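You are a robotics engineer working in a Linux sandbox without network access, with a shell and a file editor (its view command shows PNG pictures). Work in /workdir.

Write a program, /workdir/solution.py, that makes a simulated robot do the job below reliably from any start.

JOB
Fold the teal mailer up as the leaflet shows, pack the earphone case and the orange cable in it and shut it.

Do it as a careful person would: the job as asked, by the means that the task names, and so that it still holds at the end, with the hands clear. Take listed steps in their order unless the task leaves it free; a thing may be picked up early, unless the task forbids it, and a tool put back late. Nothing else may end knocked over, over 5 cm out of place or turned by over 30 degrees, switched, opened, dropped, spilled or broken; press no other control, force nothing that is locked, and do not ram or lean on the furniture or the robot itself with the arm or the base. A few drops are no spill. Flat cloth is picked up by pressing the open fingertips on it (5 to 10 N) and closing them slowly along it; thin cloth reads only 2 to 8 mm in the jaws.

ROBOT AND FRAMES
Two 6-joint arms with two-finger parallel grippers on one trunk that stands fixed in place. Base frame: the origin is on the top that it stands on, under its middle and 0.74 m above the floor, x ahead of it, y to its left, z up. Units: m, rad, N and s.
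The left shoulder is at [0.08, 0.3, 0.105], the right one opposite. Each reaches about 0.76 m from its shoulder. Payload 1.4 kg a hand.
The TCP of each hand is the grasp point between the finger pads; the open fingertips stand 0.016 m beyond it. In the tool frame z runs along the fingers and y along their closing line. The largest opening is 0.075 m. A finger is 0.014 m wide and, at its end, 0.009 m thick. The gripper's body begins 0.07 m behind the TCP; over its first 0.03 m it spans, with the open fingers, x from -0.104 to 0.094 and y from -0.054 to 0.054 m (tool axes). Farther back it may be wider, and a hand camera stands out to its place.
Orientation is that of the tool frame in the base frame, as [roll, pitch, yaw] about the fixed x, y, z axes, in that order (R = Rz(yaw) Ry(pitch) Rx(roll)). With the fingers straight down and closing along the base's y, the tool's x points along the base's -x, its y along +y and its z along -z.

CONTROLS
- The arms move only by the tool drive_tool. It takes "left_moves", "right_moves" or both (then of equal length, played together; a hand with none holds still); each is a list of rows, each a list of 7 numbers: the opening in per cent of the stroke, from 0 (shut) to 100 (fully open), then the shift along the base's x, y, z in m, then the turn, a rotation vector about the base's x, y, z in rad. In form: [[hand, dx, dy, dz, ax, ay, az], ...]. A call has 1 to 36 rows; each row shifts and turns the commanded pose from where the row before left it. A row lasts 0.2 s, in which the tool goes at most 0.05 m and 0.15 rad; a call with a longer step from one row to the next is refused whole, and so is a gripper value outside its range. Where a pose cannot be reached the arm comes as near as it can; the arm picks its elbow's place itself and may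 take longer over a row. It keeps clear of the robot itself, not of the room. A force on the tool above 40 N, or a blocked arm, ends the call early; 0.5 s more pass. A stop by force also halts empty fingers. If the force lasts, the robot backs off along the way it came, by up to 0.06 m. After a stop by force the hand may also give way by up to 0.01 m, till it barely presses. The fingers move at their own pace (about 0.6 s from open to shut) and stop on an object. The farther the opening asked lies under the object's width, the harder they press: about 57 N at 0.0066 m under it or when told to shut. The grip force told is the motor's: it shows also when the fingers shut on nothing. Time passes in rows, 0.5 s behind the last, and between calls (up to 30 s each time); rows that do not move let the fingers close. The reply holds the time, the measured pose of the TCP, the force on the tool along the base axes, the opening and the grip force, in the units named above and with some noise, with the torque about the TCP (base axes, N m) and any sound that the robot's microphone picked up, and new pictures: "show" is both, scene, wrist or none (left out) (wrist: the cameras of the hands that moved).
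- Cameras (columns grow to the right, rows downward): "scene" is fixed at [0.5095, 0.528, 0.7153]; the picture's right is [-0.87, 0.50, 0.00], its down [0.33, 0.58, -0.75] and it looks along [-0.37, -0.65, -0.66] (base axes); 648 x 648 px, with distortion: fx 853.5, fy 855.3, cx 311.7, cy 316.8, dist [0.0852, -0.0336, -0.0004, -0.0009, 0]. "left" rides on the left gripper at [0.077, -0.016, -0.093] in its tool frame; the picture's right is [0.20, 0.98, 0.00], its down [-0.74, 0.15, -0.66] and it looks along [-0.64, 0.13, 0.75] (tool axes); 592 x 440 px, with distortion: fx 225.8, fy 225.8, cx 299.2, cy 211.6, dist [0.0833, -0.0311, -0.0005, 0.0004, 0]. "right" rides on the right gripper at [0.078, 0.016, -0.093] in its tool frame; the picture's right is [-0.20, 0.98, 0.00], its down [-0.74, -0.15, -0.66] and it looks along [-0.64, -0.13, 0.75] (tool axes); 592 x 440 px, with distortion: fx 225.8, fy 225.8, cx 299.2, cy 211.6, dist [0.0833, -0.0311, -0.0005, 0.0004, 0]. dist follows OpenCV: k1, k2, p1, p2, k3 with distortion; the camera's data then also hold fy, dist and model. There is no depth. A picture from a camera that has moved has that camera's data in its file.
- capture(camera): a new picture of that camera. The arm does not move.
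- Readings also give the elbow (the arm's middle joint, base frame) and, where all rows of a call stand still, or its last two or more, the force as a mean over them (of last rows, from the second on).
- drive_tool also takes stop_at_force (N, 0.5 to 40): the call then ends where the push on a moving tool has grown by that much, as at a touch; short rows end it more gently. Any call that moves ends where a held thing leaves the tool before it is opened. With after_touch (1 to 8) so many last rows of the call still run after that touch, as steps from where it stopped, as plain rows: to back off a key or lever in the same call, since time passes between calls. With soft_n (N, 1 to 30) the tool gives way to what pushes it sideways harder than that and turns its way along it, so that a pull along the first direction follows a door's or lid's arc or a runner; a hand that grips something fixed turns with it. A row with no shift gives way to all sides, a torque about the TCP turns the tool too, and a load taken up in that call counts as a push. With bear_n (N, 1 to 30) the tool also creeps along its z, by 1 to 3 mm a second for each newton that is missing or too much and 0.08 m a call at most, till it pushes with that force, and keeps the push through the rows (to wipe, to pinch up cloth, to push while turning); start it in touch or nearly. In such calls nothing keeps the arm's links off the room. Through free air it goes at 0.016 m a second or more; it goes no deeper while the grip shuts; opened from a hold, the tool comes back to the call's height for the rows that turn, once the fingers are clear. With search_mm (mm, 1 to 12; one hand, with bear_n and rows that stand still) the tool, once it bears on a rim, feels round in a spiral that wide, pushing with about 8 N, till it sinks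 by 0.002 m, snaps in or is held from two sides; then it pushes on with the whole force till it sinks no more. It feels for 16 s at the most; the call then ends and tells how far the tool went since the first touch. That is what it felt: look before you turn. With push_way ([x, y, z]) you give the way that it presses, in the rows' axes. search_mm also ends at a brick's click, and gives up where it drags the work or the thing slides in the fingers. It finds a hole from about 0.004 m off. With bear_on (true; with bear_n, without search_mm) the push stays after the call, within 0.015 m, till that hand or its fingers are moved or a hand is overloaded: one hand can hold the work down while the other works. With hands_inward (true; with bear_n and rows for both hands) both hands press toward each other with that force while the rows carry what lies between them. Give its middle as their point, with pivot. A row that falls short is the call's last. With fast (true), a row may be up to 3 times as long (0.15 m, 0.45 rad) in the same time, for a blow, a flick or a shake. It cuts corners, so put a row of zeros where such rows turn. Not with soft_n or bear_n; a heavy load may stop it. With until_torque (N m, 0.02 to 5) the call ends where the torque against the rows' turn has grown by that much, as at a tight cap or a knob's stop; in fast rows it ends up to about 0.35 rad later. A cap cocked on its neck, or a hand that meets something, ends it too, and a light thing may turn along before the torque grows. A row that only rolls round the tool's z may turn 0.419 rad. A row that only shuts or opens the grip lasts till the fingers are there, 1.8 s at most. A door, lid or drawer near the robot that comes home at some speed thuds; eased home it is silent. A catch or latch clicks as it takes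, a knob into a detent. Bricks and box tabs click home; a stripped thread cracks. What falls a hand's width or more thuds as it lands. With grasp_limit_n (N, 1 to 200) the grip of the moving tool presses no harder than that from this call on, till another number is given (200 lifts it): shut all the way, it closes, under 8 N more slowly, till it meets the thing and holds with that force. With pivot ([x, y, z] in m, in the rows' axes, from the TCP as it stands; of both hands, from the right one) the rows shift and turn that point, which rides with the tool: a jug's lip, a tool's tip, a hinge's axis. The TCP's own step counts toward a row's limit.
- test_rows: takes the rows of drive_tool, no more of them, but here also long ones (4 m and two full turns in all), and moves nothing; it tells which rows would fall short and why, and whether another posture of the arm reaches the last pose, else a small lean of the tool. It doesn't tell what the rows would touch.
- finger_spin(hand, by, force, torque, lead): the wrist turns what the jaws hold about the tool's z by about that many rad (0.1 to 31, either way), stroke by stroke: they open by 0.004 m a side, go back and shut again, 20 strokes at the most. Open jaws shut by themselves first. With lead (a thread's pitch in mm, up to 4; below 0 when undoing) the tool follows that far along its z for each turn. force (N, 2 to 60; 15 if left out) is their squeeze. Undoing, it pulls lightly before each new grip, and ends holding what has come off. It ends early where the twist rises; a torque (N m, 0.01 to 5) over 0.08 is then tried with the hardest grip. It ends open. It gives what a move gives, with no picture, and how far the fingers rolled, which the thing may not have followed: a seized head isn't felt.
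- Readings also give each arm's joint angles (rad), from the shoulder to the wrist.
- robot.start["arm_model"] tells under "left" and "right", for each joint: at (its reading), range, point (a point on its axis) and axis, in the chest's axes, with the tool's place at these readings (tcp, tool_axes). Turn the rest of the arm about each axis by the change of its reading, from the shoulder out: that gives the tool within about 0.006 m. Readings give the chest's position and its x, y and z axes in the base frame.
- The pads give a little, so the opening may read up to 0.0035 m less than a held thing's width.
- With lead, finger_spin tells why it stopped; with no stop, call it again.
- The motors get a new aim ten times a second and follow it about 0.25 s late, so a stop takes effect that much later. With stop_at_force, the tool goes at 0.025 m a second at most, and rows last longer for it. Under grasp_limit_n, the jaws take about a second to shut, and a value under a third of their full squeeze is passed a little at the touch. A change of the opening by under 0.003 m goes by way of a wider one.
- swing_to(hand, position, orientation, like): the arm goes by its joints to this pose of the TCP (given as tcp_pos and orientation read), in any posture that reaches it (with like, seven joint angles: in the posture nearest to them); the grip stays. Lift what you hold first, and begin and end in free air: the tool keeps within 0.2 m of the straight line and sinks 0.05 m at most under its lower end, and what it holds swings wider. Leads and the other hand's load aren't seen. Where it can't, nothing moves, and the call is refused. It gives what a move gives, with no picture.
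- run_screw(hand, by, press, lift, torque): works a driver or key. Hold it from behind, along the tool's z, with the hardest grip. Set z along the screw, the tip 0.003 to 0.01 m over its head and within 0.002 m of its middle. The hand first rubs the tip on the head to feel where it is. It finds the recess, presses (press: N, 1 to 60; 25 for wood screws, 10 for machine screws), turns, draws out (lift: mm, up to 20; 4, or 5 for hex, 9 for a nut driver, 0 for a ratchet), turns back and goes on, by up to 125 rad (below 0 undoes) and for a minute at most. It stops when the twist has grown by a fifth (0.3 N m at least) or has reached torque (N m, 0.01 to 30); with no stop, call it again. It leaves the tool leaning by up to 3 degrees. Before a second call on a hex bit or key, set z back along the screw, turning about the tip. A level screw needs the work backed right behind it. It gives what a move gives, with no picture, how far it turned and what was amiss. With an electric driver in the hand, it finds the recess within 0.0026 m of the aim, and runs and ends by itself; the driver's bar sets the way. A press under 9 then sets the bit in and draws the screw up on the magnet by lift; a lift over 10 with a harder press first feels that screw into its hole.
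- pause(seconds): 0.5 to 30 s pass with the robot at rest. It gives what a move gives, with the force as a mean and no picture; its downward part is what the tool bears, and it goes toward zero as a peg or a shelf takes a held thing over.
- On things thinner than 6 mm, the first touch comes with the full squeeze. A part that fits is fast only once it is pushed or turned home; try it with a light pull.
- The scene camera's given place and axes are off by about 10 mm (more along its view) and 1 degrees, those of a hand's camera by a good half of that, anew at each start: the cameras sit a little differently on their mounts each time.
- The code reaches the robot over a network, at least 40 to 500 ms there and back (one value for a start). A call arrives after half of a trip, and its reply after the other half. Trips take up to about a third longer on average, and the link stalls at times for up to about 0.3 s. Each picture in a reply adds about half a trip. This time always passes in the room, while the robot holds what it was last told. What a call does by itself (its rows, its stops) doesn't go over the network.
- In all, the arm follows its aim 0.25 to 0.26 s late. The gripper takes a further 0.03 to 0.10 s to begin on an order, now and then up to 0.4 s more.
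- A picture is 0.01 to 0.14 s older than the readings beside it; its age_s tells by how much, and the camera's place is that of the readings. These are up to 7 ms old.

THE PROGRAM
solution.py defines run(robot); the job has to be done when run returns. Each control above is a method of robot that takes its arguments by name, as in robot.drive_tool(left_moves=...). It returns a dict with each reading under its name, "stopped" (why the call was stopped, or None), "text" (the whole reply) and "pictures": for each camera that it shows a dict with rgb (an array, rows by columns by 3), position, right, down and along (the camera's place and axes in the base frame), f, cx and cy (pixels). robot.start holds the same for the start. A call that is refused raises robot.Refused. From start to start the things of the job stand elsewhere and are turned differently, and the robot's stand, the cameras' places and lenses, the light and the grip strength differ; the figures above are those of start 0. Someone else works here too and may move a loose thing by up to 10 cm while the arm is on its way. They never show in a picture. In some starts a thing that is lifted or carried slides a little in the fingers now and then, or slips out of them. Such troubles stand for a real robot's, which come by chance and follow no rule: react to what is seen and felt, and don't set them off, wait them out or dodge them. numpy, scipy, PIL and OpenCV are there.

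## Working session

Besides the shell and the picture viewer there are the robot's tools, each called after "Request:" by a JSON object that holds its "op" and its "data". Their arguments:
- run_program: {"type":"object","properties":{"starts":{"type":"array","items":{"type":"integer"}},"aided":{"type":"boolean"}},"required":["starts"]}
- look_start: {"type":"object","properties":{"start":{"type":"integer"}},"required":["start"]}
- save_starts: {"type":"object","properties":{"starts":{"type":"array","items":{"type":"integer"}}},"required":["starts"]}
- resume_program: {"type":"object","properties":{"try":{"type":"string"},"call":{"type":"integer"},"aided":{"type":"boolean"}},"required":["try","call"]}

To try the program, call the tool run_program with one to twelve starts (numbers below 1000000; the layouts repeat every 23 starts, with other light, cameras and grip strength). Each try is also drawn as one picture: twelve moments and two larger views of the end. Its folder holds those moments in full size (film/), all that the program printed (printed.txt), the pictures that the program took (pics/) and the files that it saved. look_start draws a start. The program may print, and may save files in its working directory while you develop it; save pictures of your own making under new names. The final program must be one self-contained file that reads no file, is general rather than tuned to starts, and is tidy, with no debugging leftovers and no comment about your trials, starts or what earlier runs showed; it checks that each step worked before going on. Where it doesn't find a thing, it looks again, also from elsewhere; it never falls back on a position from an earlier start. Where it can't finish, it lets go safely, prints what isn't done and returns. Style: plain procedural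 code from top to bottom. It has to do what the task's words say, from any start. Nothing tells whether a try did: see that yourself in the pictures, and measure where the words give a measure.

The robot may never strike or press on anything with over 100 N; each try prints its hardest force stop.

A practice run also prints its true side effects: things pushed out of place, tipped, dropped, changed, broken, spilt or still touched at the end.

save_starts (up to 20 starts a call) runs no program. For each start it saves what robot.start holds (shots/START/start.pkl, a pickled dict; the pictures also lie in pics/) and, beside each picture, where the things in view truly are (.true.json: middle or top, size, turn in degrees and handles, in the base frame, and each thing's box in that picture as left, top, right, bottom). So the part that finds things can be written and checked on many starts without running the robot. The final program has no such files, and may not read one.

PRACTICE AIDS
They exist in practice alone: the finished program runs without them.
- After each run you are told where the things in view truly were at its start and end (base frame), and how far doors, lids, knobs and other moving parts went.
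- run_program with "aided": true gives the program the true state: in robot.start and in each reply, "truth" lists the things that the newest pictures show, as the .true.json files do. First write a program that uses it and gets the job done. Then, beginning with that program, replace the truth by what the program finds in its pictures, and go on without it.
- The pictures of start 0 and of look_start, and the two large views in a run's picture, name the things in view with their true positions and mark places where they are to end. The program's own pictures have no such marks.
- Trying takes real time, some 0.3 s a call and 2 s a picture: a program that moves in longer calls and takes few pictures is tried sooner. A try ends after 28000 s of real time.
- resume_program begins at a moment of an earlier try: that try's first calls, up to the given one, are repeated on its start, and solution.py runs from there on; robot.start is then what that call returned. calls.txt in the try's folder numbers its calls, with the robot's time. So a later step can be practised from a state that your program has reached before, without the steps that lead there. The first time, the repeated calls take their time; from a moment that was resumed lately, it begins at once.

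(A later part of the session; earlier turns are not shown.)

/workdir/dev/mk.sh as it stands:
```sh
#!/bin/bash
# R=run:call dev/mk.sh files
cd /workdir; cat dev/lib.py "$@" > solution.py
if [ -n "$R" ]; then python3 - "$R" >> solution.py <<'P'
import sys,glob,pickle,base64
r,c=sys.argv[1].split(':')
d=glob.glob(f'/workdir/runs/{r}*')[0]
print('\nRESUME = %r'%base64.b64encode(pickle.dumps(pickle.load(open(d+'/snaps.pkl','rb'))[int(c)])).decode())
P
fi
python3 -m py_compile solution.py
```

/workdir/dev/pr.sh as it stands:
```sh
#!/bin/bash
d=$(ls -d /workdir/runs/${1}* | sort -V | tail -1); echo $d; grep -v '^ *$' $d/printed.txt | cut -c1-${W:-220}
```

```bash
cd /workdir; for r in 061 062 063 069 073; do echo "=== $r"; sed -n '/^def run(/,$p' runs/${r}_start16/solution.py; done; cat dev/mk.sh; cat dev/pr.sh; cat dev/v0.py; cat dev/geo.py; cat dev/dry.py; cat dev/sheet.py
```

```text
=== 061
def run(robot):
    begin(robot); frame(); S['ang']=None
    drive([{'left':G(1,95,100,57,90),'right':M(-1,-20,200,100,90,45,-40)}])
    pinch_front(1); back_ear(-1); front_ear(-1)
    unpinch(1); drive([{'left':G(1,95,0,40,170),'right':M(-1,30,130,95,86,42,-90)},{'left':M(1,0,200,100,90,45,-50),'right':G(-1,95,100,57,90)}]); frame()
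    pinch_front(-1); back_ear(1); front_ear(1)
    drive([{'left':M(1,15,160,90,90,42,-80)}])
    side(1,True)
    drive([{'left':M(1,40,110,90,86,30,-40,100),'right':M(-1,-10,220,100,100,45,-30)},{'left':G(1,90,100,57,70)}])
    pinch_front(1)
    side(-1,False)
    cap('scene')
    save(); quiet()

RESUME = 'gASVBxsAAAAAAAB9lCiMA2NtZJR9lCiMBGxlZnSUjBZudW1weS5fY29yZS5tdWx0aWFycmF5lIwMX3JlY29uc3RydWN0lJOUjAVudW1weZSMB25kYXJyYXmUk5RLAIWUQwFilIeUUpQoSwFLA4WUaAeMBWR0eXBllJOUjAJmOJSJiIeUUpQoSwOMATyUTk5OSv////9K/////0sAdJRiiUMYFtnO91Pj1T+N41Lac7HJPxKcHp4OlLs/lHSUYmgGaAlLAIWUaAuHlFKUKEsBSwNLA4aUaBCMAmY4lImIh5RSlChLA2gUTk5OSv////9K/////0sAdJRiiUNIGRY8UreR5L9BUM+ib4PoP3M74c3HRtq84DKYRWdV4T+Xxf/c2BbdP9I7f2aeoOa/1zKYRWdV4b9wxf/c2Bbdv8Y7f2aeoOa/lHSUYoaUjAVyaWdodJRoBmgJSwCFlGgLh5RSlChLAUsDhZRoE4lDGDQho6PBL9M/mzWuIoLmyL9WfZmyvNu8P5R0lGJoBmgJSwCFlGgLh5RSlChLAUsDSwOGlGgeiUNIqfxbYOMo4783b2qawlPpvxb3ZIIFb78/4xP9TRSF4L+D+L/AgOjfP17oyKidSOY/MyEJFI6Y47/jO39mnqDWP9A7f2aeoOa/lHSUYoaUdYwEZ3JpcJR9lChoA0cAAAAAAAAAAGgjRwAAAAAAAAAAdYwFdHJ1dGiUfZQojAt0ZWFsIG1haWxlcpR9lCiMBG5hbWWUjAt0ZWFsIG1haWxlcpSMBmNlbnRyZZRdlChHP9XjU/fO2RdHP5iTdLxqfvpHP2BiTdLxqfxljARzaXpllF2UKEc/x87ZFocrAkc/vO2RaHKwIUc/aJN0vGp++mWMA3lhd5RHQFaAAAAAAACMBHRpbHSUSwCMCmZvb3RfdG9wX3qUXZQoRwAAAAAAAAAARz9ok3S8an76ZYwBbpRLJHWMDWVhcnBob25lIGNhc2WUfZQoaDeMDWVhcnBob25lIGNhc2WUaDldlChHP8LxqfvnbItHP8uFHrhR64VHP4R64UeuFHtlaDtdlChHP6++dsi0OVhHP6eNT987ZFpHP5R64UeuFHtlaD1HQFiAAAAAAABoPksAaD9dlChHAAAAAAAAAABHP5R64UeuFHtlaEFLJHWMBmluc2lkZZR9lChoN4wSdGVhbCBtYWlsZXIgaW5zaWRllIwDdG9wlF2UKEc/1aHKwIMSb0c/mJN0vGp++kc/aJN0vGp++mVoO12UKEc/wi0OVgQYk0c/tgQYk3S8amVoPUdAVoAAAAAAAGhBSyR1jAxvcmFuZ2UgY2FibGWUfZQoaDeMDG9yYW5nZSBjYWJsZZRoOV2UKEc/zS8an752yUe/3AgxJul41Uc/gm6XjU/fO2VoO12UKEc/uhysCDEm6Uc/nbItDlYEGUc/k3S8an7522VoPUdAZkAAAAAAAGg+SwBoP12UKEcAAAAAAAAAAEc/k3S8an7522VoQUskdYwMeWVsbG93IGNsb3RolH2UKIwEbmFtZZSMDHllbGxvdyBjbG90aJSMBmNlbnRyZZRdlChHP8crAgxJul5Hv+OuFHrhR65HP3iTdLxqfvpljAdjb3JuZXJzlF2UKF2UKEc/pHrhR64Ue0e/4Q5WBBiTdUc/aJN0vGp++mVdlChHP6iTdLxqfvpHv+UeuFHrhR9HP3R64UeuFHtlXZQoRz/T1wo9cKPXR7/mZmZmZmZmRz+QYk3S8an8ZV2UKEc/0n752yLQ5Ue/4FocrAgxJ0c/aJN0vGp++mVljAV0b3BfepRHP5N0vGp++dtoQUsBdYwQcmlnaHQgaW5uZXIgd2FsbJR9lChoN4wcdGVhbCBtYWlsZXIgcmlnaHQgaW5uZXIgd2FsbJRoOV2UKEc/1eNT987ZF0c/y+dsi0OVgUc/YGJN0vGp/GWMB2hhbmRsZXOUXZRdlChHP9XjU/fO2RdHP87ZFocrAgxHP2BiTdLxqfxlYYwFbW92ZXOUjAV0dXJuc5SMBGF4aXOUXZQoRz/wAAAAAAAARwAAAAAAAAAARwAAAAAAAAAAZYwFcGl2b3SUXZQo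Rz/V41P3ztkXRz/H752yLQ5WRz9gYk3S8an8ZYwDbm93lEeAAAAAAAAAAIwJc2h1dF9vcGVulF2UKEdAVoAAAAAAAEcAAAAAAAAAAGVoQUskdYwKYmx1ZSB0b3dlbJR9lCiMBG5hbWWUaHGMBmNlbnRyZZRdlChHv7fO2RaHKwJHv+O+dsi0OVhHP4R64UeuFHtljAdjb3JuZXJzlF2UKF2UKEe/yn752yLQ5Ue/57ZFocrAg0c/kGJN0vGp/GVdlChHAAAAAAAAAABHv+fnbItDlYFHP4aHKwIMSbplXZQoR7+lgQYk3S8bR7/dLxqfvnbJRz+UeuFHrhR7ZV2UKEe/wi0OVgQYk0e/3N0vGp++d0c/jrhR64UeuGVljAV0b3BfepRHP52yLQ5WBBloQUsAdYwOcmlnaHQgd2FsbCB0b3CUfZQoaDeMGnRlYWwgbWFpbGVyIHJpZ2h0IHdhbGwgdG9wlGg5XZQoRz/V41P3ztkXRz/HjU/fO2RaRz9gYk3S8an8ZWhojAV0dXJuc5Roal2UKEc/8AAAAAAAAEcAAAAAAAAAAEcAAAAAAAAAAGVobF2UKEc/1eNT987ZF0c/xwo9cKPXCkc/YGJN0vGp/GVobkc/4zMzMzMzM2hvXZQoR0BWgAAAAAAARwAAAAAAAAAAZWhBSyR1jA9sZWZ0IGlubmVyIHdhbGyUfZQoaDeMG3RlYWwgbWFpbGVyIGxlZnQgaW5uZXIgd2FsbJRoOV2UKEc/1eNT987ZF0e/xcKPXCj1w0c/YGJN0vGp/GVoZV2UXZQoRz/V41P3ztkXR7/ItDlYEGJORz9gYk3S8an8ZWFoaIwFdHVybnOUaGpdlChHv/AAAAAAAABHAAAAAAAAAABHAAAAAAAAAABlaGxdlChHP9XjU/fO2RdHv8HKwIMSbphHP2BiTdLxqfxlaG5HAAAAAAAAAABob12UKEdAVoAAAAAAAEcAAAAAAAAAAGVoQUskdYwPcmlnaHQgZnJvbnQgZWFylH2UKGg3jBt0ZWFsIG1haWxlciByaWdodCBmcm9udCBlYXKUaDldlChHP9oMSbpeNT9HP8Gp++dsi0RHP5++dsi0OVhlaGVdlF2UKEc/2l41P3ztkUc/w/fO2RaHK0c/m6XjU/fO2WVhaGiMBXR1cm5zlGhqXZQoRz+euFHrhR64RwAAAAAAAAAARz/wAAAAAAAAZWhsXZQoRz/ZmZmZmZmaRz+9LxqfvnbJRz+haHKwIMScZWhuR8AwmZmZmZmaaG9dlChHQFaAAAAAAABHAAAAAAAAAABlaEFLJHWMEHJpZ2h0IG91dGVyIHdhbGyUfZQoaDeMHHRlYWwgbWFpbGVyIHJpZ2h0IG91dGVyIHdhbGyUaDldlChHP9XjU/fO2RdHP8MSbpeNT99HP2BiTdLxqfxlaGiMBXR1cm5zlGhqXZQoRz/wAAAAAAAARwAAAAAAAAAARwAAAAAAAAAAZWhsXZQoRz/V41P3ztkXRz+987ZFocrBRz9gYk3S8an8ZWhuR4AAAAAAAAAAaG9dlChHQFaAAAAAAABHAAAAAAAAAABlaEFLJHWMDWxlZnQgd2FsbCB0b3CUfZQoaDeMGXRlYWwgbWFpbGVyIGxlZnQgd2FsbCB0b3CUaDldlChHP9XjU/fO2RdHv8FocrAgxJxHP2BiTdLxqfxlaGiMBXR1cm5zlGhqXZQoR7/wAAAAAAAARwAAAAAAAAAARwAAAAAAAAAAZWhsXZQoRz/V41P3ztkXR7/A5WBBiTdMRz9gYk3S8an8ZWhuR4AAAAAAAAAAaG9dlChHQFaAAAAAAABHAAAAAAAAAABlaEFLJHWMDmxlZnQgZnJvbnQgZWFylH2UKGg3jBp0ZWFsIG1haWxlciBsZWZ0IGZyb250IGVhcpRoOV2UKEc/2fvnbItDlke/two9cKPXCkc/n752yLQ5WGVoZV2UXZQoRz/aXjU/fO2RR7+752yLQ5WBRz+bpeNT987ZZWFoaIwFdHVybnOUaGpdlChHv564UeuFHrhHAAAAAAAAAABHv/AAAAAAAABlaGxdlChHP9mJN0vGp/BHv7DlYEGJN0xHP6FocrAgxJxlaG5HwDCZmZmZmZpob12UKEdAVoAAAAAAAEcAAAAAAAAAAGVoQUskdYwPbGVmdCBvdXRlciB3YWxslH2UKGg3jBt0ZWFsIG1haWxlciBsZWZ0IG91dGVyIHdhbGyUaDldlChHP9XjU/fO2RdHv7nbItDlYEJHP2BiTdLxqfxlaGiMBXR1cm5zlGhqXZQoR7/wAAAAAAAARwAAAAAAAAAARwAAAAAAAAAAZWhsXZQoRz/V41P3ztkXR7+xqfvnbItERz9gYk3S8an8ZWhuRwAAAAAAAAAAaG9dlChH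QFaAAAAAAABHAAAAAAAAAABlaEFLJHWMDnJpZ2h0IGJhY2sgZWFylH2UKGg3jBp0ZWFsIG1haWxlciByaWdodCBiYWNrIGVhcpRoOV2UKEc/0dsi0OVgQkc/wan752yLREc/n752yLQ5WGVoZV2UXZQoRz/RmZmZmZmaRz/EGJN0vGp/Rz+bpeNT987ZZWFoaIwFdHVybnOUaGpdlChHP6R64UeuFHtHAAAAAAAAAABHv/AAAAAAAABlaGxdlChHP9ItDlYEGJNHP70vGp++dslHP6FocrAgxJxlaG5HwCozMzMzMzNob12UKEdAVoAAAAAAAEcAAAAAAAAAAGVoQUskdYwNbGVmdCBiYWNrIGVhcpR9lChoN4wZdGVhbCBtYWlsZXIgbGVmdCBiYWNrIGVhcpRoOV2UKEc/0crAgxJumEe/two9cKPXCkc/n752yLQ5WGVoZV2UXZQoRz/RiTdLxqfwR7+752yLQ5WBRz+bpeNT987ZZWFoaIwFdHVybnOUaGpdlChHv6R64UeuFHtHAAAAAAAAAABHP/AAAAAAAABlaGxdlChHP9ItDlYEGJNHv7DlYEGJN0xHP6FocrAgxJxlaG5HwCozMzMzMzNob12UKEdAVoAAAAAAAEcAAAAAAAAAAGVoQUskdYwKZnJvbnQgd2FsbJR9lCiMBG5hbWWUjBZ0ZWFsIG1haWxlciBmcm9udCB3YWxslIwGY2VudHJllF2UKEc/2ZmZmZmZmkc/mZmZmZmZmkc/oOVgQYk3TGWMBW1vdmVzlIwFdHVybnOUjARheGlzlF2UKEe/hHrhR64Ue0e/8AAAAAAAAEcAAAAAAAAAAGWMBXBpdm90lF2UKEc/2Yk3S8an8Ec/mZmZmZmZmkc/YGJN0vGp/GWMA25vd5RHQFYMzMzMzM2MCXNodXRfb3BlbpRdlChHQFaAAAAAAABHAAAAAAAAAABlaEFLInWMCWJhY2sgd2FsbJR9lCho0YwVdGVhbCBtYWlsZXIgYmFjayB3YWxslGjTXZQoRz/SPXCj1wo9Rz+an752yLQ5Rz+g5WBBiTdMZWjVjAV0dXJuc5Ro112UKEc/hHrhR64Ue0c/8AAAAAAAAEcAAAAAAAAAAGVo2V2UKEc/0k3S8an750c/mp++dsi0OUc/YGJN0vGp/GVo20dAVgAAAAAAAGjcXZQoR0BWgAAAAAAARwAAAAAAAAAAZWhBSyJ1jA1sZWZ0IGxpZCB3aW5nlH2UKGg3jBl0ZWFsIG1haWxlciBsZWZ0IGxpZCB3aW5nlGg5XZQoRz/STdLxqfvnR7+0vGp++dsjRz++uFHrhR64ZWhlXZRdlChHP9KfvnbItDlHv7peNT987ZFHP8DEm6XjU/hlYWhojAV0dXJuc5Roal2UKEe/nrhR64UeuEcAAAAAAAAAAEc/8AAAAAAAAGVobF2UKEc/0fvnbItDlke/rbItDlYEGUc/vjU/fO2RaGVobkdAKzMzMzMzM2hvXZQoR0BWgAAAAAAARwAAAAAAAAAAZWhBSyR1jANsaWSUfZQojARuYW1llIwPdGVhbCBtYWlsZXIgbGlklIwGY2VudHJllF2UKEc/0gxJul41P0c/mp++dsi0OUc/vnbItDlYEGWMBW1vdmVzlIwFdHVybnOUjARheGlzlF2UKEc/hHrhR64Ue0c/8AAAAAAAAEcAAAAAAAAAAGWMBXBpdm90lF2UKEc/0i0OVgQYk0c/mp++dsi0OUc/sGJN0vGp/GWMA25vd5RHP+ZmZmZmZmaMCXNodXRfb3BlbpRdlChHQFaAAAAAAABHAAAAAAAAAABlaEFLIXWMCXR1Y2sgZmxhcJR9lCiMBG5hbWWUjBV0ZWFsIG1haWxlciB0dWNrIGZsYXCUjAZjZW50cmWUXZQoRz/Wdsi0OVgQRz+dsi0OVgQZRz/IcrAgxJumZYwHaGFuZGxlc5RdlF2UKEc/1ul41P3ztkc/nbItDlYEGUc/yuFHrhR64WVhjAVtb3Zlc5SMBXR1cm5zlIwEYXhpc5RdlChHP4R64UeuFHtHP/AAAAAAAABHAAAAAAAAAABljAVwaXZvdJRdlChHP9XjU/fO2RdHP52yLQ5WBBlHP8T987ZFoctljANub3eUR4AAAAAAAAAAjAlzaHV0X29wZW6UXZQoR0BWgAAAAAAARwAAAAAAAAAAZWhBSw51jA5yaWdodCBsaWQgd2luZ5R9lChoN4wadGVhbCBtYWlsZXIgcmlnaHQgbGlkIHdpbmeUaDldlChHP9H752yLQ5ZHP8CDEm6XjVBHP764UeuFHrhlaGVdlF2UKEc/0fvnbItDlkc/w3S8an7520c/wMSbpeNT+GVhaGiMBXR1cm5zlGhqXZQoRz+euFHrhR64RwAAAAAA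AAAAR7/wAAAAAAAAZWhsXZQoRz/R++dsi0OWRz+7ItDlYEGJRz++NT987ZFoZWhuRwAAAAAAAAAAaG9dlChHQFaAAAAAAABHAAAAAAAAAABlaEFLJHV1aEFLJIwDYXJtlH2UKGgDfZQojAJhdJRoBmgJSwCFlGgLh5RSlChLAUsGhZRoEIwCZjiUiYiHlFKUKEsDaBROTk5K/////0r/////SwB0lGKJQzBjesISDyh7P0HUfQBSm9w/NJ2dDI4S9T9sW5TZIJP2P70A++jUFfk/YRqGj4gpgT+UdJRijANsaW2UaAZoCUsAhZRoC4eUUpQoSwFLBksChpRqJQEAAIlDYEP/BBcrqgTASBtHrMUnCEAXDoRkAZP4vyeDo+TVeQBAAFKbOLnfoT+QiCmRRG8IQBcOhGQBk/i/Fw6EZAGT+D8AUps4ud+hP197ZkmA2ghAJ4Oj5NV5AMAng6Pk1XkAQJR0lGKMAnB0lGgGaAlLAIWUaAuHlFKUKEsBSwZLA4aUaiUBAACJQ5DarPpcbcWuP2+BBMWPMdM/DHGsi9tosD+M22gAb4G0P+cdp+hILtM/4XoUrkfhuj+yDHGsi9vIP4lBYOXQItM/hXzQs1n11T/pt68D54zcP4JzRpT2BtM/uB6F61G41j8+V1uxv+zeP/oP6bevA9M/nzws1Jrm0T9SuB6F61HcP4JzRpT2BtM/FkhQ/Bhzzz+UdJRijAJheJRoBmgJSwCFlGgLh5RSlChLAUsGSwOGlGolAQAAiUOQAAAAAAAAAAAAAAAAAAAAAAAAAAAAAPC/STN+bHMIez+HYlVT0v/vPwAAAAAAAAAASTN+bHMIez+HYlVT0v/vPwAAAAAAAAAASTN+bHMIez+HYlVT0v/vPwAAAAAAAAAAk/LtIU777z9SPnq0yQh7vyiI9yG1/6C/aM5eVsn/oD/CN7/GkB5mP7rZSiV0++8/lHSUYowDdGNwlGgGaAlLAIWUaAuHlFKUKEsBSwOFlGolAQAAiUMYJlMFo5I62T+t+lxtxf7SP0tZhjjWxb0/lHSUYowBUpRoBmgJSwCFlGgLh5RSlChLAUsDSwOGlGolAQAAiUNIdicZZnj777/MKa2gzzdev1tcWAR2/6C/+uuKI8+/XL/Q3An29P/vPy+9GkmGW2a/T1CfDRkAoT8/Uw/KMN5lv8ajMCd0+++/lHSUYnVoI32UKGoeAQAAaAZoCUsAhZRoC4eUUpQoSwFLBoWUaiUBAACJQzA9m1Wfq63vv7XgRV9BmqE/rUz4pX7e/D+tLxLacq70P7MkQE0tW/k/CI82jliL77+UdJRiaikBAABoBmgJSwCFlGgLh5RSlChLAUsGSwKGlGolAQAAiUNgQ/8EFyuqBMBIG0esxScIQBcOhGQBk/i/J4Oj5NV5AEAAUps4ud+hP5CIKZFEbwhAFw6EZAGT+L8XDoRkAZP4PwBSmzi536E/X3tmSYDaCEAng6Pk1XkAwCeDo+TVeQBAlHSUYmowAQAAaAZoCUsAhZRoC4eUUpQoSwFLBksDhpRqJQEAAIlDkNqs+lxtxa4/9+RhodY0078McayL22iwP6Tfvg6cM7I/9NvXgXNG1L/hehSuR+G6P+zAOSNKe7M/M6K0N/jC1L9ApN++DpzXP1KWIY51ccs/4zYawFsg4b+aCBueXinXPxKDwMqhRc4/hjjWxW004r+I9NvXgXPSP2Nd3EYDeMs/fGEyVTAq4b/tDb4wmSrQP5R0lGJqNwEAAGgGaAlLAIWUaAuHlFKUKEsBSwZLA4aUaiUBAACJQ5AAAAAAAAAAAAAAAAAAAAAAAAAAAAAA8D/KWlxln8DqP4qlfOQFj+E/AAAAAAAAAADKWlxln8DqP4qlfOQFj+E/AAAAAAAAAADKWlxln8DqP4qlfOQFj+E/AAAAAAAAAADbFhCqx47hv+42v5VAwOo/yU2hb2NMhb/e5qSaSSp4v00qwoO7sJC//1Ax6cT+77+UdJRiaj4BAABoBmgJSwCFlGgLh5RSlChLAUsDhZRqJQEAAIlDGLEubqMBvMU/JlMFo5I64b/35GGh1jS/P5R0lGJqRQEAAGgGaAlLAIWUaAuHlFKUKEsBSwNLA4aUaiUBAACJQ0guytOPyP/vv54SRnCKNXE/7m4ssKpOeL/8fOmYYZpxP6Zi7XjW/u8//zwZN3KtkL+OsapOCAZ4P++lOdoEtJC/lGmj6MT+77+UdJRidXWMAWOUaAZoCUsAhZRoC4eUUpQoSwFLA4WUaB6JQxgX2c73U+PVP3npJjEIrJw/AAAAAAAAAACUdJRijAFhlEcAAAAAAAAAAIwDYW5nlE6MBWhlYXJklIwAlHUu'
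=== 062
def run(robot):
    begin(robot); frame(); S['ang']=dict(B=78,F=88,EFl=100,EFr=94,EBl=82,EBr=101)
    upright(1); S['ang']=None
    side(1,True)
    drive([{'left':M(1,40,110,90,86,30,-40,100),'right':M(-1,-10,220,100,100,45,-30)},{'left':G(1,90,100,57,70)}])
    pinch_front(1)
    side(-1,False)
    cap('scene')
    save(); quiet()

RESUME = 'gASVQhsAAAAAAAB9lCiMA2NtZJR9lCiMBGxlZnSUjBZudW1weS5fY29yZS5tdWx0aWFycmF5lIwMX3JlY29uc3RydWN0lJOUjAVudW1weZSMB25kYXJyYXmUk5RLAIWUQwFilIeUUpQoSwFLA4WUaAeMBWR0eXBllJOUjAJmOJSJiIeUUpQoSwOMATyUTk5OSv////9K/////0sAdJRiiUMYlM7y7yE61z/6g08UynfFPzS4RbllpKs/lHSUYmgGaAlLAIWUaAuHlFKUKEsBSwNLA4aUaBCMAmY4lImIh5RSlChLA2gUTk5OSv////9K/////0sAdJRiiUNIPhEpzt7Fmz97Bb94AvvvP1jfFaB1fZa/IcuhYYDa6D/G2/fJWN6hv0YHx4pAIOS/vXpIhGQj5L/tjP5ruHLSPC+jFTVh3ui/lHSUYoaUjAVyaWdodJRoBmgJSwCFlGgLh5RSlChLAUsDhZRoE4lDGGOixRQKmtk/3hrTep59n7/9m1EzzZ+iP5R0lGJoBmgJSwCFlGgLh5RSlChLAUsDSwOGlGgeiUNIe5jR6leKrL8W8okoA+Pvv1IFuvaoGrC/iahKF2+i6b8jcD7s6cl8P5g9Ra0PJ+M/LIa77hYS47/5909FEHG1PxV6og5sjum/lHSUYoaUdYwEZ3JpcJR9lChoA0cAAAAAAAAAAGgjRwAAAAAAAAAAdYwFdHJ1dGiUfZQojAt0ZWFsIG1haWxlcpR9lCiMBG5hbWWUjAt0ZWFsIG1haWxlcpSMBmNlbnRyZZRdlChHP9YEGJN0vGpHP5WBBiTdLxtHP2BiTdLxqfxljARzaXpllF2UKEc/x87ZFocrAkc/vO2RaHKwIUc/aJN0vGp++mWMA3lhd5RHQFbAAAAAAACMBHRpbHSUSwCMCmZvb3RfdG9wX3qUXZQoRwAAAAAAAAAARz9ok3S8an76ZYwBbpRLOXWMDWVhcnBob25lIGNhc2WUfZQoaDeMDWVhcnBob25lIGNhc2WUaDldlChHP8LxqfvnbItHP8uFHrhR64VHP4R64UeuFHtlaDtdlChHP6++dsi0OVhHP6eNT987ZFpHP5R64UeuFHtlaD1HQFiAAAAAAABoPksAaD9dlChHAAAAAAAAAABHP5R64UeuFHtlaEFLOXWMBmluc2lkZZR9lChoN4wSdGVhbCBtYWlsZXIgaW5zaWRllIwDdG9wlF2UKEc/1cKPXCj1w0c/lYEGJN0vG0c/aJN0vGp++mVoO12UKEc/wi0OVgQYk0c/tgQYk3S8amVoPUdAVsAAAAAAAGhBSzl1jAxvcmFuZ2UgY2FibGWUfZQoaDeMDG9yYW5nZSBjYWJsZZRoOV2UKEc/zS8an752yUe/3AgxJul41Uc/gm6XjU/fO2VoO12UKEc/uhysCDEm6Uc/nbItDlYEGUc/k3S8an7522VoPUdAZkAAAAAAAGg+SwBoP12UKEcAAAAAAAAAAEc/k3S8an7522VoQUs5dYwMeWVsbG93IGNsb3RolH2UKIwEbmFtZZSMDHllbGxvdyBjbG90aJSMBmNlbnRyZZRdlChHP8crAgxJul5Hv+OuFHrhR65HP3iTdLxqfvpljAdjb3JuZXJzlF2UKF2UKEc/pHrhR64Ue0e/4Q5WBBiTdUc/aJN0vGp++mVdlChHP6iTdLxqfvpHv+UeuFHrhR9HP3R64UeuFHtlXZQoRz/T1wo9cKPXR7/mZmZmZmZmRz+QYk3S8an8ZV2UKEc/0n752yLQ5Ue/4FocrAgxJ0c/aJN0vGp++mVljAV0b3BfepRHP5N0vGp++dtoQUsBdYwQcmlnaHQgaW5uZXIgd2FsbJR9lChoN4wcdGVhbCBtYWlsZXIgcmlnaHQgaW5uZXIgd2FsbJRoOV2UKEc/1cKPXCj1w0c/y6XjU/fO2Uc/YGJN0vGp/GWMB2hhbmRsZXOUXZRdlChHP9WyLQ5WBBlHP86XjU/fO2RHP2BiTdLxqfxlYYwFbW92ZXOUjAV0dXJuc5SMBGF4aXOUXZQoRz/wAAAAAA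AARz+UeuFHrhR7RwAAAAAAAAAAZYwFcGl2b3SUXZQoRz/Vwo9cKPXDRz/HjU/fO2RaRz9gYk3S8an8ZYwDbm93lEeAAAAAAAAAAIwJc2h1dF9vcGVulF2UKEdAVoAAAAAAAEcAAAAAAAAAAGVoQUs5dYwKYmx1ZSB0b3dlbJR9lCiMBG5hbWWUaHGMBmNlbnRyZZRdlChHv7fO2RaHKwJHv+O+dsi0OVhHP4R64UeuFHtljAdjb3JuZXJzlF2UKF2UKEe/yn752yLQ5Ue/57ZFocrAg0c/kGJN0vGp/GVdlChHAAAAAAAAAABHv+fnbItDlYFHP4aHKwIMSbplXZQoR7+lgQYk3S8bR7/dLxqfvnbJRz+UeuFHrhR7ZV2UKEe/wi0OVgQYk0e/3N0vGp++d0c/jrhR64UeuGVljAV0b3BfepRHP52yLQ5WBBloQUsAdYwOcmlnaHQgd2FsbCB0b3CUfZQoaDeMGnRlYWwgbWFpbGVyIHJpZ2h0IHdhbGwgdG9wlGg5XZQoRz/Vwo9cKPXDRz/HKwIMSbpeRz9gYk3S8an8ZWhojAV0dXJuc5Roal2UKEc/8AAAAAAAAEc/lHrhR64Ue0cAAAAAAAAAAGVobF2UKEc/1dLxqfvnbUc/xsi0OVgQYkc/YGJN0vGp/GVobkc/4AAAAAAAAGhvXZQoR0BWgAAAAAAARwAAAAAAAAAAZWhBSzl1jA9sZWZ0IGlubmVyIHdhbGyUfZQojARuYW1llIwbdGVhbCBtYWlsZXIgbGVmdCBpbm5lciB3YWxslIwGY2VudHJllF2UKEc/1kWhysCDEke/xgQYk3S8akc/YGJN0vGp/GWMB2hhbmRsZXOUXZRdlChHP9ZWBBiTdLxHv8j1wo9cKPZHP2BiTdLxqfxlYYwFbW92ZXOUjAV0dXJuc5SMBGF4aXOUXZQoR7/wAAAAAAAAR7+euFHrhR64RwAAAAAAAAAAZYwFcGl2b3SUXZQoRz/WNT987ZFoR7/CDEm6XjU/Rz9gYk3S8an8ZYwDbm93lEeAAAAAAAAAAIwJc2h1dF9vcGVulF2UKEdAVoAAAAAAAEcAAAAAAAAAAGVoQUs2dYwPcmlnaHQgZnJvbnQgZWFylH2UKGg3jBt0ZWFsIG1haWxlciByaWdodCBmcm9udCBlYXKUaDldlChHP9gAAAAAAABHP7tkWhysCDFHP6BiTdLxqfxlaGVdlF2UKEc/1si0OVgQYkc/uhysCDEm6Uc/nbItDlYEGWVhaGiMBXR1cm5zlGhqXZQoRz+UeuFHrhR7RwAAAAAAAAAARz/wAAAAAAAAZWhsXZQoRz/ZiTdLxqfwRz+87ZFocrAhRz+haHKwIMScZWhuR0BZeZmZmZmaaG9dlChHQFaAAAAAAABHAAAAAAAAAABlaEFLOXWMEHJpZ2h0IG91dGVyIHdhbGyUfZQoaDeMHHRlYWwgbWFpbGVyIHJpZ2h0IG91dGVyIHdhbGyUaDldlChHP9XS8an7521HP8KwIMSbpeNHP2BiTdLxqfxlaGiMBXR1cm5zlGhqXZQoRz/wAAAAAAAARz+UeuFHrhR7RwAAAAAAAAAAZWhsXZQoRz/V41P3ztkXRz+9cKPXCj1xRz9gYk3S8an8ZWhuRz/JmZmZmZmaaG9dlChHQFaAAAAAAABHAAAAAAAAAABlaEFLOXWMDWxlZnQgd2FsbCB0b3CUfZQoaDeMGXRlYWwgbWFpbGVyIGxlZnQgd2FsbCB0b3CUaDldlChHP9ZFocrAgxJHv8Gp++dsi0RHP2BiTdLxqfxlaGiMBXR1cm5zlGhqXZQoR7/wAAAAAAAAR7+UeuFHrhR7RwAAAAAAAAAAZWhsXZQoRz/WRaHKwIMSR7/BR64UeuFIRz9gYk3S8an8ZWhuR4AAAAAAAAAAaG9dlChHQFaAAAAAAABHAAAAAAAAAABlaEFLOXWMDmxlZnQgZnJvbnQgZWFylH2UKGg3jBp0ZWFsIG1haWxlciBsZWZ0IGZyb250IGVhcpRoOV2UKEc/2DEm6XjU/ke/sOVgQYk3TEc/oOVgQYk3TGVoZV2UXZQoRz/W+dsi0OVgR7+wo9cKPXCkRz+dsi0OVgQZZWFoaIwFdHVybnOUaGpdlChHv5R64UeuFHtHAAAAAAAAAABHv/AAAAAAAABlaGxdlChHP9nKwIMSbphHv7Em6XjU/fRHP6FocrAgxJxlaG5HQFdzMzMzMzNob12UKEdAVoAAAAAAAEcAAAAAAAAAAGVoQUs5dYwPbGVmdCBvdXRlciB3YWxslH2UKGg3jBt0ZWFsIG1haWxlciBsZWZ0IG91dGVyIHdhbGyUaDldlChHP9Y1P3ztkWhHv7qfvnbItDlHP2BiTdLxqfxlaGiMBXR1cm5zlG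hqXZQoR7/wAAAAAAAAR7+UeuFHrhR7RwAAAAAAAAAAZWhsXZQoRz/WJN0vGp++R7+ybpeNT987Rz9gYk3S8an8ZWhuRz/JmZmZmZmaaG9dlChHQFaAAAAAAABHAAAAAAAAAABlaEFLOXWMDnJpZ2h0IGJhY2sgZWFylH2UKGg3jBp0ZWFsIG1haWxlciByaWdodCBiYWNrIGVhcpRoOV2UKEc/02RaHKwIMUc/vS8an752yUc/om6XjU/fO2VoZV2UXZQoRz/UrAgxJul5Rz+987ZFocrBRz+i8an752yLZWFoaIwFdHVybnOUaGpdlChHP8wo9cKPXClHAAAAAAAAAABHv+9cKPXCj1xlaGxdlChHP9HbItDlYEJHP7wo9cKPXClHP6DlYEGJN0xlaG5HQFSZmZmZmZpob12UKEdAVoAAAAAAAEcAAAAAAAAAAGVoQUs5dYwNbGVmdCBiYWNrIGVhcpR9lChoN4wZdGVhbCBtYWlsZXIgbGVmdCBiYWNrIGVhcpRoOV2UKEc/06XjU/fO2Ue/sKPXCj1wpEc/om6XjU/fO2VoZV2UXZQoRz/U3S8an753R7+vO2RaHKwIRz+i8an752yLZWFoaIwFdHVybnOUaGpdlChHv8wo9cKPXClHAAAAAAAAAABHP+9cKPXCj1xlaGxdlChHP9IcrAgxJulHv7HrhR64UexHP6DlYEGJN0xlaG5HQFkszMzMzM1ob12UKEdAVoAAAAAAAEcAAAAAAAAAAGVoQUs5dYwKZnJvbnQgd2FsbJR9lChoN4wWdGVhbCBtYWlsZXIgZnJvbnQgd2FsbJRoOV2UKEc/2an752yLREc/l41P3ztkWkc/oOVgQYk3TGVoaIwFdHVybnOUaGpdlChHP5R64UeuFHtHv/AAAAAAAABHAAAAAAAAAABlaGxdlChHP9mp++dsi0RHP5eNT987ZFpHP2BiTdLxqfxlaG5HQFYgAAAAAABob12UKEdAVoAAAAAAAEcAAAAAAAAAAGVoQUs5dYwJYmFjayB3YWxslH2UKGg3jBV0ZWFsIG1haWxlciBiYWNrIHdhbGyUaDldlChHP9H752yLQ5ZHP5R64UeuFHtHP6DlYEGJN0xlaGiMBXR1cm5zlGhqXZQoR7+UeuFHrhR7Rz/wAAAAAAAARwAAAAAAAAAAZWhsXZQoRz/SbpeNT987Rz+UeuFHrhR7Rz9gYk3S8an8ZWhuR0BTZmZmZmZmaG9dlChHQFaAAAAAAABHAAAAAAAAAABlaEFLOXWMDWxlZnQgbGlkIHdpbmeUfZQojARuYW1llIwZdGVhbCBtYWlsZXIgbGVmdCBsaWQgd2luZ5SMBmNlbnRyZZRdlChHP88an752yLRHv7LxqfvnbItHP7ztkWhysCFljAdoYW5kbGVzlF2UXZQoRz/PGp++dsi0R7+4k3S8an76Rz/AIMSbpeNUZWGMBW1vdmVzlIwFdHVybnOUjARheGlzlF2UKEe/164UeuFHrkc/hHrhR64Ue0c/7cKPXCj1w2WMBXBpdm90lF2UKEc/zrhR64UeuEe/qp++dsi0OUc/u+dsi0OVgWWMA25vd5RHQCsAAAAAAACMCXNodXRfb3BlbpRdlChHQFaAAAAAAABHAAAAAAAAAABlaEFLMHWMA2xpZJR9lCiMBG5hbWWUjA90ZWFsIG1haWxlciBsaWSUjAZjZW50cmWUXZQoRz/Ol41P3ztkRz+gYk3S8an8Rz+752yLQ5WBZYwFbW92ZXOUjAV0dXJuc5SMBGF4aXOUXZQoRz+keuFHrhR7Rz/wAAAAAAAARwAAAAAAAAAAZYwFcGl2b3SUXZQoRz/QxJul41P4Rz+gYk3S8an8Rz+uNT987ZFoZYwDbm93lEc/4zMzMzMzM4wJc2h1dF9vcGVulF2UKEdAVoAAAAAAAEcAAAAAAAAAAGVoQUspdYwJdHVjayBmbGFwlH2UKIwEbmFtZZSMFXRlYWwgbWFpbGVyIHR1Y2sgZmxhcJSMBmNlbnRyZZRdlChHP9Z2yLQ5WBBHP52yLQ5WBBlHP8hysCDEm6ZljAdoYW5kbGVzlF2UXZQoRz/W6XjU/fO2Rz+dsi0OVgQZRz/K4UeuFHrhZWGMBW1vdmVzlIwFdHVybnOUjARheGlzlF2UKEc/hHrhR64Ue0c/8AAAAAAAAEcAAAAAAAAAAGWMBXBpdm90lF2UKEc/1eNT987ZF0c/nbItDlYEGUc/xP3ztkWhy2WMA25vd5RHgAAAAAAAAACMCXNodXRfb3BlbpRdlChHQFaAAAAAAABHAAAAAAAAAABlaEFLDnWMDnJpZ2h0IGxpZCB3aW5nlH2UKGg3jBp0ZWFsIG1haWxlciByaWdodCBsaWQgd2luZ5RoOV2UKEc/0K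PXCj1wpEc/wAAAAAAAAEc/vfO2RaHKwWVoZV2UXZQoRz/QcrAgxJumRz/C8an752yLRz/AYk3S8an8ZWFoaIwFdHVybnOUaGpdlChHP8rhR64UeuFHAAAAAAAAAABHv+9cKPXCj1xlaGxdlChHP9C0OVgQYk5HP7ocrAgxJulHP71wo9cKPXFlaG5HAAAAAAAAAABob12UKEdAVoAAAAAAAEcAAAAAAAAAAGVoQUs5dXVoQUs5jANhcm2UfZQoaAN9lCiMAmF0lGgGaAlLAIWUaAuHlFKUKEsBSwaFlGgQjAJmOJSJiIeUUpQoSwNoFE5OTkr/////Sv////9LAHSUYolDMGN6whIPKHs/QdR9AFKb3D80nZ0MjhL1P2xblNkgk/Y/vQD76NQV+T9hGoaPiCmBP5R0lGKMA2xpbZRoBmgJSwCFlGgLh5RSlChLAUsGSwKGlGouAQAAiUNgQ/8EFyuqBMBIG0esxScIQBcOhGQBk/i/J4Oj5NV5AEAAUps4ud+hP5CIKZFEbwhAFw6EZAGT+L8XDoRkAZP4PwBSmzi536E/X3tmSYDaCEAng6Pk1XkAwCeDo+TVeQBAlHSUYowCcHSUaAZoCUsAhZRoC4eUUpQoSwFLBksDhpRqLgEAAIlDkNqs+lxtxa4/b4EExY8x0z8McayL22iwP4zbaABvgbQ/5x2n6Egu0z/hehSuR+G6P7IMcayL28g/iUFg5dAi0z+FfNCzWfXVP+m3rwPnjNw/gnNGlPYG0z+4HoXrUbjWPz5XW7G/7N4/+g/pt68D0z+fPCzUmubRP1K4HoXrUdw/gnNGlPYG0z8WSFD8GHPPP5R0lGKMAmF4lGgGaAlLAIWUaAuHlFKUKEsBSwZLA4aUai4BAACJQ5AAAAAAAAAAAAAAAAAAAAAAAAAAAAAA8L9JM35scwh7P4diVVPS/+8/AAAAAAAAAABJM35scwh7P4diVVPS/+8/AAAAAAAAAABJM35scwh7P4diVVPS/+8/AAAAAAAAAACT8u0hTvvvP1I+erTJCHu/KIj3IbX/oL9ozl5Wyf+gP8I3v8aQHmY/utlKJXT77z+UdJRijAN0Y3CUaAZoCUsAhZRoC4eUUpQoSwFLA4WUai4BAACJQxgmUwWjkjrZP636XG3F/tI/S1mGONbFvT+UdJRijAFSlGgGaAlLAIWUaAuHlFKUKEsBSwNLA4aUai4BAACJQ0h2JxlmePvvv8wpraDPN16/W1xYBHb/oL/664ojz79cv9DcCfb0/+8/L70aSYZbZr9PUJ8NGQChPz9TD8ow3mW/xqMwJ3T777+UdJRidWgjfZQoaicBAABoBmgJSwCFlGgLh5RSlChLAUsGhZRqLgEAAIlDMD2bVZ+rre+/teBFX0GaoT+tTPilft78P60vEtpyrvQ/syRATS1b+T8IjzaOWIvvv5R0lGJqMgEAAGgGaAlLAIWUaAuHlFKUKEsBSwZLAoaUai4BAACJQ2BD/wQXK6oEwEgbR6zFJwhAFw6EZAGT+L8ng6Pk1XkAQABSmzi536E/kIgpkURvCEAXDoRkAZP4vxcOhGQBk/g/AFKbOLnfoT9fe2ZJgNoIQCeDo+TVeQDAJ4Oj5NV5AECUdJRiajkBAABoBmgJSwCFlGgLh5RSlChLAUsGSwOGlGouAQAAiUOQ2qz6XG3Frj/35GGh1jTTvwxxrIvbaLA/pN++Dpwzsj/029eBc0bUv+F6FK5H4bo/7MA5I0p7sz8zorQ3+MLUv0Ck374OnNc/UpYhjnVxyz/jNhrAWyDhv5oIG55eKdc/EoPAyqFFzj+GONbFbTTiv4j029eBc9I/Y13cRgN4yz98YTJVMCrhv+0NvjCZKtA/lHSUYmpAAQAAaAZoCUsAhZRoC4eUUpQoSwFLBksDhpRqLgEAAIlDkAAAAAAAAAAAAAAAAAAAAAAAAAAAAADwP8paXGWfwOo/iqV85AWP4T8AAAAAAAAAAMpaXGWfwOo/iqV85AWP4T8AAAAAAAAAAMpaXGWfwOo/iqV85AWP4T8AAAAAAAAAANsWEKrHjuG/7ja/lUDA6j/JTaFvY0yFv97mpJpJKni/TSrCg7uwkL//UDHpxP7vv5R0lGJqRwEAAGgGaAlLAIWUaAuHlFKUKEsBSwOFlGouAQAAiUMYsS5uowG8xT8mUwWjkjrhv/fkYaHWNL8/lHSUYmpOAQAAaAZoCUsAhZRoC4eUUpQoSwFLA0sDhpRqLgEAAIlDSC7K04/I/++/nhJGcIo1cT/ubiywqk54v/x86ZhhmnE/pmLteNb+7z//PBk3cq2Qv46xqk4IBng/76U52gS0kL+UaaPoxP7vv5R0lGJ1dYwBY5RoBmgJSwCFlGgLh5RSlChLAUsDhZRoHolDGMHKoUW289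U/2c73U+Olmz8AAAAAAAAAAJR0lGKMAWGUR8AAAAAAAAAAjANhbmeUTowFaGVhcmSUjACUdS4='
< truncated lines 29-152 >
...c,-1e-3),-1,1)
    return off,(sc[r,j]>0.1)&~bl[:,reach+3]
def fit_cam(v,box,ang,sig=(10,10,10,4,4,4),x=None,reaches=(45,35,25,18,12,8,5,4,4)):
    Rs,ts=placed(box,ang); x=np.zeros(6) if x is None else x.copy(); sig=np.array(sig,float)
    cam=lambda x:(v['o']+x[:3],Rot.from_rotvec(np.radians(x[3:])).as_matrix()@v['A'])
    for R in reaches:
        i,Q,uv,n,sil,ln=outline(v,Rs,ts,*cam(x)); off,ok=measure(v,uv,n,R); ok&=sil
        P=(np.einsum('nij,nj->ni',Rs[EK[i]],Q)+ts[EK[i]])[ok]; n_,uv_,off_=n[ok],uv[ok],off[ok]; w0=np.minimum(1,ln[ok]/1.5)
        J=np.stack([((proj(v,P,*cam(x+0.01*e))-uv_)*n_).sum(1)/0.01 for e in np.eye(6)],1)
        dx=np.zeros(6); s=max(R/5,0.8)
        for _ in range(6):
            r=off_-J@dx; w=w0/(1+(r/s)**2)/(2*s)**2
            Hs=J.T@(J*w[:,None])+np.diag(sig**-2); dx=np.linalg.solve(Hs,J.T@(w*off_)-x/sig**2)
        x+=dx
    return dict(x=x,H=Hs-np.diag(sig**-2),cov=np.linalg.inv(Hs),n=int(ok.sum()),of=int(sil.sum()),med=float(np.median(np.abs(r))) if len(r) else 9,uv=uv,sil=sil,ok=ok,i=i[ok],r=r,cam=cam(x),k=ln)
def draw(v,f):
    im=v['rgb'].copy(); im[v['block']>0]//=2
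    for p,s,o in zip(f['uv'],f['sil'],f['ok']): cv2.circle(im,tuple(np.round(p).astype(int)),1,(255,255,0) if o else (255,0,0) if s else (0,0,255),-1)
    return im
def true_box(things):
    d={NAMES.get(t['name'].replace('teal mailer ',''),t['name']):t for t in things}; m=d['teal mailer']
    return np.array([m['centre'][0]*1000,m['centre'][1]*1000,m['yaw']-90.]),d
def load(run):
    out=[]; last=None; things=None
    for r in pickle.load(open(run+'/log.pkl','rb')):
        if 'left_tcp_pos' in r: last=r
        t=r.get('truth'); t=t['things'] if isinstance(t,dict) else t
        if t and any(x['name']=='teal mailer' for x in t): things=t
        for h,c in r.get('pictures',{}).items():
            v=view(c); v.update(h=h,things=things,r=last)
            if h!='scene':
                p,R=pose(h,last); v.update(p=p*1000,R=R,q=joints(h,last),w=last[h+'_gripper_width']*1000); block(v,v['p'],R,v['w'])
            out.append(v)
    return out
def sheet(ims,c=4,s=0.75):
    ims=[cv2.resize(i,(int(592*s),int(440*s)),interpolation=cv2.INTER_AREA) for i in ims]; ims+=[ims[0]*0]*(-len(ims)%c)
    Image.fromarray(np.vstack([np.hstack(ims[i:i+c]) for i in range(0,len(ims),c)])).save('/tmp/a.png')
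def true_box(things):
    d={NAMES.get(t['name'].replace('teal mailer ',''),t['name']):t for t in things}; m=d['teal mailer']
    b=np.array([m['centre'][0]*1000,m['centre'][1]*1000,m['yaw']-90.])
    for a,c in (('Il','Ir'),('Ol','Or')):
        if a in d and c in d and abs(d['Ol']['now'] if 'Ol' in d else 9)<2 and abs(d['Or']['now'] if 'Or' in d else 9)<2:
            e=np.array(d[a]['centre'])-d[c]['centre']; b[2]=np.degrees(np.arctan2(-e[0],e[1])); break
    return b,d
"""offline clearance tools"""
import sys; sys.path.insert(0,'/workdir/dev')
from lib import *
import lib
load_arms(ARMS0); S['c']=np.array([0.356,0,0]); S['a']=0; S['n']=0
import functools
@functools.lru_cache(None)
def _hand_pts(h,g):
    w=g*0.375; P=[];L=[]
    for s in (1,-1):
        for d in np.r_[0:87:5]:
            t=min(9+0.29*d,16.5)
            for x in np.linspace(-7-0.78*d,7,2+d//8):
                for y in (0,t): P.append((x,s*(w+y),17-d)); L.append('tip' if d<15 else 'fing')
    for z in (-70,-77,-85,-100):
        for x in np.linspace(-104,10,20):
            for y in (np.linspace(-54,54,19) if z==-70 or x in(-104,10) else (-54,54)): P.append((x,y,z)); L.append('body')
    sy=-16 if h=='left' else 16
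    for x in np.linspace(64,96,6):
        for y in np.linspace(-18,18,7):
            for z in np.linspace(-86,-118,6): P.append((x,sy+y,z+(x-64)*0.2)); L.append('cam')
    for f in np.linspace(0,1,10): P.append((10+55*f,sy*f,-125+10*f));L.append('cam')
    return np.array(P,float),np.array(L)
def hand_pts(h,g): return _hand_pts(h,int(round(g/4)*4))
def poly_dist(Q,poly):
    poly=np.array(poly,float); a=poly; b=np.roll(poly,-1,0); e=b-a
    d=Q[:,None,:2]-a; t=np.clip((d*e).sum(-1)/(e*e).sum(-1),0,1); dd=np.linalg.norm(d-t[...,None]*e,axis=-1).min(1)
    y=Q[:,1:2]; cr=((a[:,1]>y)!=(b[:,1]>y))&(Q[:,0:1]<a[:,0]+(y-a[:,1])*e[:,0]/np.where(e[:,1]==0,1e-9,e[:,1]))
    dd[cr.sum(1)%2==1]=0
    return np.hypot(dd,Q[:,2]-1.5)-1.5
def clear(h,ps,ang,edge=0.385,skip=(),q0=None,parts=False):
    p,R,g=ps; q,m=ik(h,p,R,q0)
    P,L=hand_pts(h,g); Wd=P@R.T+p*1000; rad=np.zeros(len(P))
    if m>-9:
        sp=spheres(h,q)[:9]*1000; Wd=np.r_[Wd,sp]; rad=np.r_[rad,SPH[:9,4]*1000]; L=np.r_[L,['arm']*9]
    M=(Wd-S['c']*1000)@rot('z',S['a']); out=[]
    k=L!='tip'
    for n,(Rr,t) in fold(ang).items():
        if n in skip: continue
        d=poly_dist((M-t)@Rr,PANELS[n][3])-rad; d[~k]=999; i=d.argmin(); out.append((round(d[i]),n,str(L[i])))
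        if parts and L[i]=='fing': d[L=='fing']=999; i=d.argmin(); out.append((round(d[i]),n,str(L[i])))
    dt=np.hypot(np.maximum(Wd[:,0]-edge*1000,0),np.maximum(Wd[:,2],0))+np.minimum(Wd[:,2],0)*(Wd[:,0]<edge*1000)-rad; dt[~k]=999; i=dt.argmin(); out.append((round(dt[i]),'table',str(L[i])))
    out.sort()
    return round(float(m),2),out
def show(h,ps,ang,n=4,**k):
    m,o=clear(h,ps,ang,**k); return f'm={m} '+' '.join(f'{a}/{b}:{d}' for d,a,b in o[:n])

def body_gap(h,q,g):
    p,R,_,_=fk(h,q); P,L=hand_pts(h,g); Wd=P@R.T+p*1000; sp=spheres(h,q)[:9]*1000; rad=SPH[:9,4]*1000
    mast=min((np.hypot(*sp[:,:2].T)-rad).min(),np.hypot(*Wd[:,:2].T).min())-36
    b=np.array([60,300 if h=='left' else -300])
    own=np.hypot(np.hypot(*(Wd[:,:2]-b).T),np.maximum(Wd[:,2]-130,0)).min()-57
    return {'mast':round(mast),'own':round(own)}

def pair_gap(q,g):
    P={}; sp={}
    for h in HANDS:
        p,R,_,_=fk(h,q[h]); P[h]=hand_pts(h,g[h])[0][::2]@R.T+p*1000; sp[h]=spheres(h,q[h])[:9]*1000
    rad=SPH[:9,4]*1000
    from scipy.spatial import cKDTree
    out=[(cKDTree(P['left']).query(P['right'])[0].min()-4,'hands')]
    for a,b in (HANDS,HANDS[::-1]):
        d=np.linalg.norm(P[a][:,None]-sp[b],axis=-1)-rad; out.append((d.min()-3,a[0]+'hand-'+b[0]+str(d.min(0).argmin())))
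    g0=self_gap(q); out.append((g0[0]*1000,g0[1]))
    d,n=min(out); return d/1000,n
"""kinematic dry run of solution.py: python3 dev/dry.py START"""
import sys,json,os,pickle,numpy as np,importlib.util,io,contextlib
from scipy.spatial.transform import Rotation as Rot
sys.path.insert(0,'/workdir/dev')
spec=importlib.util.spec_from_file_location('sol','/workdir/solution.py'); sol=importlib.util.module_from_spec(spec); spec.loader.exec_module(sol)
s=sys.argv[1]
import geo
class Fake:
    Refused=ValueError
    def __init__(o):
        o.start=pickle.load(open(f'/workdir/shots/{s}/start.pkl','rb'))
        o.start['truth']=json.load(open(f'/workdir/shots/{s}/pics/000_scene.true.json'))['things']
        o.r={k:v for k,v in o.start.items() if k!='truth'}; o.p=None; o.n=0
    def init(o):
        if o.p is None:
            o.p={h:[np.array(x) for x in sol.S['cmd'][h]] for h in sol.HANDS}; o.q={h:sol.ik(h,*o.p[h])[0] for h in sol.HANDS}; o.g=dict(sol.S['grip'])
    def out(o):
        o.init()
        for h in sol.HANDS:
            o.r[h+'_tcp_pos']=list(o.p[h][0]); o.r[h+'_orientation']=list(Rot.from_matrix(o.p[h][1]).as_euler('xyz')); q=o.q[h]; o.r[h+'_joint angles']=[q[0],q[1],0,*q[2:]]; o.r[h+'_gripper_width']=o.g[h]*0.00075
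        return dict(o.r,text='')
    def drive_tool(o,left_moves=None,right_moves=None,**kw):
        o.init(); M={'left':left_moves,'right':right_moves}; worst={}; col=(9,''); near={}
        for i in range(len(left_moves or right_moves)):
            for h in M:
                if M[h]:
                    r=M[h][i]; o.g[h]=r[0]; o.p[h]=[o.p[h][0]+r[1:4],Rot.from_rotvec(r[4:]).as_matrix()@o.p[h][1]]
                    q,m=sol.ik(h,*o.p[h],o.q[h])
                    if m>-9: o.q[h]=q
                    for nm,d in geo.body_gap(h,o.q[h],o.g[h]).items():
                        if d<8 and d<near.get((h[0],nm,''),(99,))[0]: near[h[0],nm,'']=(d,i)
                    if sol.S.get('ang') is not None:
                        geo.S.update(c=sol.S['c'],a=sol.S['a'])
                        for d,a,l in geo.clear(h,(*o.p[h],o.g[h]),sol.S['ang'],q0=o.q[h],parts=True)[1]:
                            if d<(4 if l!='fing' else -0.5) and d<near.get((h[0],a,l),(99,))[0]: near[h[0],a,l]=(d,i)
                    if m<worst.get(h,(0.04,))[0]: worst[h]=(m,i,np.round(q,2))
            if True:
                c=geo.pair_gap(o.q,o.g)
                if c[0]<col[0]: col=(*c,i)
        for h,w in worst.items(): print('DRY call',sol.S['n'],h,'margin %.2f row %d'%w[:2],w[2],file=sys.stderr)
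        if near: print('DRY call',sol.S['n'],'near',' '.join('%s:%s/%s=%d@%d'%(*k,*v) for k,v in near.items()),file=sys.stderr)
        if col[0]<0.004: print('DRY call',sol.S['n'],'gap %.3f %s row %d'%col,file=sys.stderr)
        return o.out()
    def pause(o,**k): return o.out()
    def capture(o,camera): return {'stopped':None,'text':'','pictures':o.start['pictures']}
    def test_rows(o,**k): return {'text':'every row is in reach'}
os.chdir('/tmp'); sol.DRY=True
with contextlib.redirect_stdout(io.StringIO()): sol.run(Fake())
print('dry ok')
#!/usr/bin/env python3
"""sheet.py [run] pattern... -> /tmp/a.png ; env S=scale C=cols CROP=l,t,r,b"""
import sys,glob,os
from PIL import Image,ImageDraw
runs=sorted(glob.glob('/workdir/runs/*'),key=lambda p:int(os.path.basename(p).split('_')[0]))
a=sys.argv[1:]
run=runs[-1]
if a and a[0].startswith('@'): run=[r for r in runs if os.path.basename(r).startswith(a[0][1:])][-1]; a=a[1:]
fs=[]
for p in a: fs+=sorted(glob.glob(f'{run}/pics/{p}.png')) or sorted(glob.glob(f'{run}/{p}.png'))
s=float(os.environ.get('S',1)); c=int(os.environ.get('C',3))
ims=[Image.open(f).convert('RGB') for f in fs]
if 'CROP' in os.environ: ims=[i.crop(tuple(map(int,os.environ['CROP'].split(',')))) if ('scene' in f or 'film' in f or 'ALL' in os.environ) else i for i,f in zip(ims,fs)]
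ims=[i.resize((int(i.width*s),int(i.height*s)),Image.LANCZOS) for i in ims]
if 'FLIP' in os.environ: ims=[i.rotate(180) if ('left' in f or 'right' in f) else i for i,f in zip(ims,fs)]
w=max(i.width for i in ims);h=max(i.height for i in ims); c=min(c,len(ims))
W=Image.new('RGB',(w*c,h*((len(ims)+c-1)//c)))
for k,(i,f) in enumerate(zip(ims,fs)):
    ImageDraw.Draw(i).text((3,3),os.path.basename(f)[:-4],fill=(255,255,0)); W.paste(i,(k%c*w,k//c*h))
W.save('/tmp/a.png'); print(run,len(fs),W.size)
```

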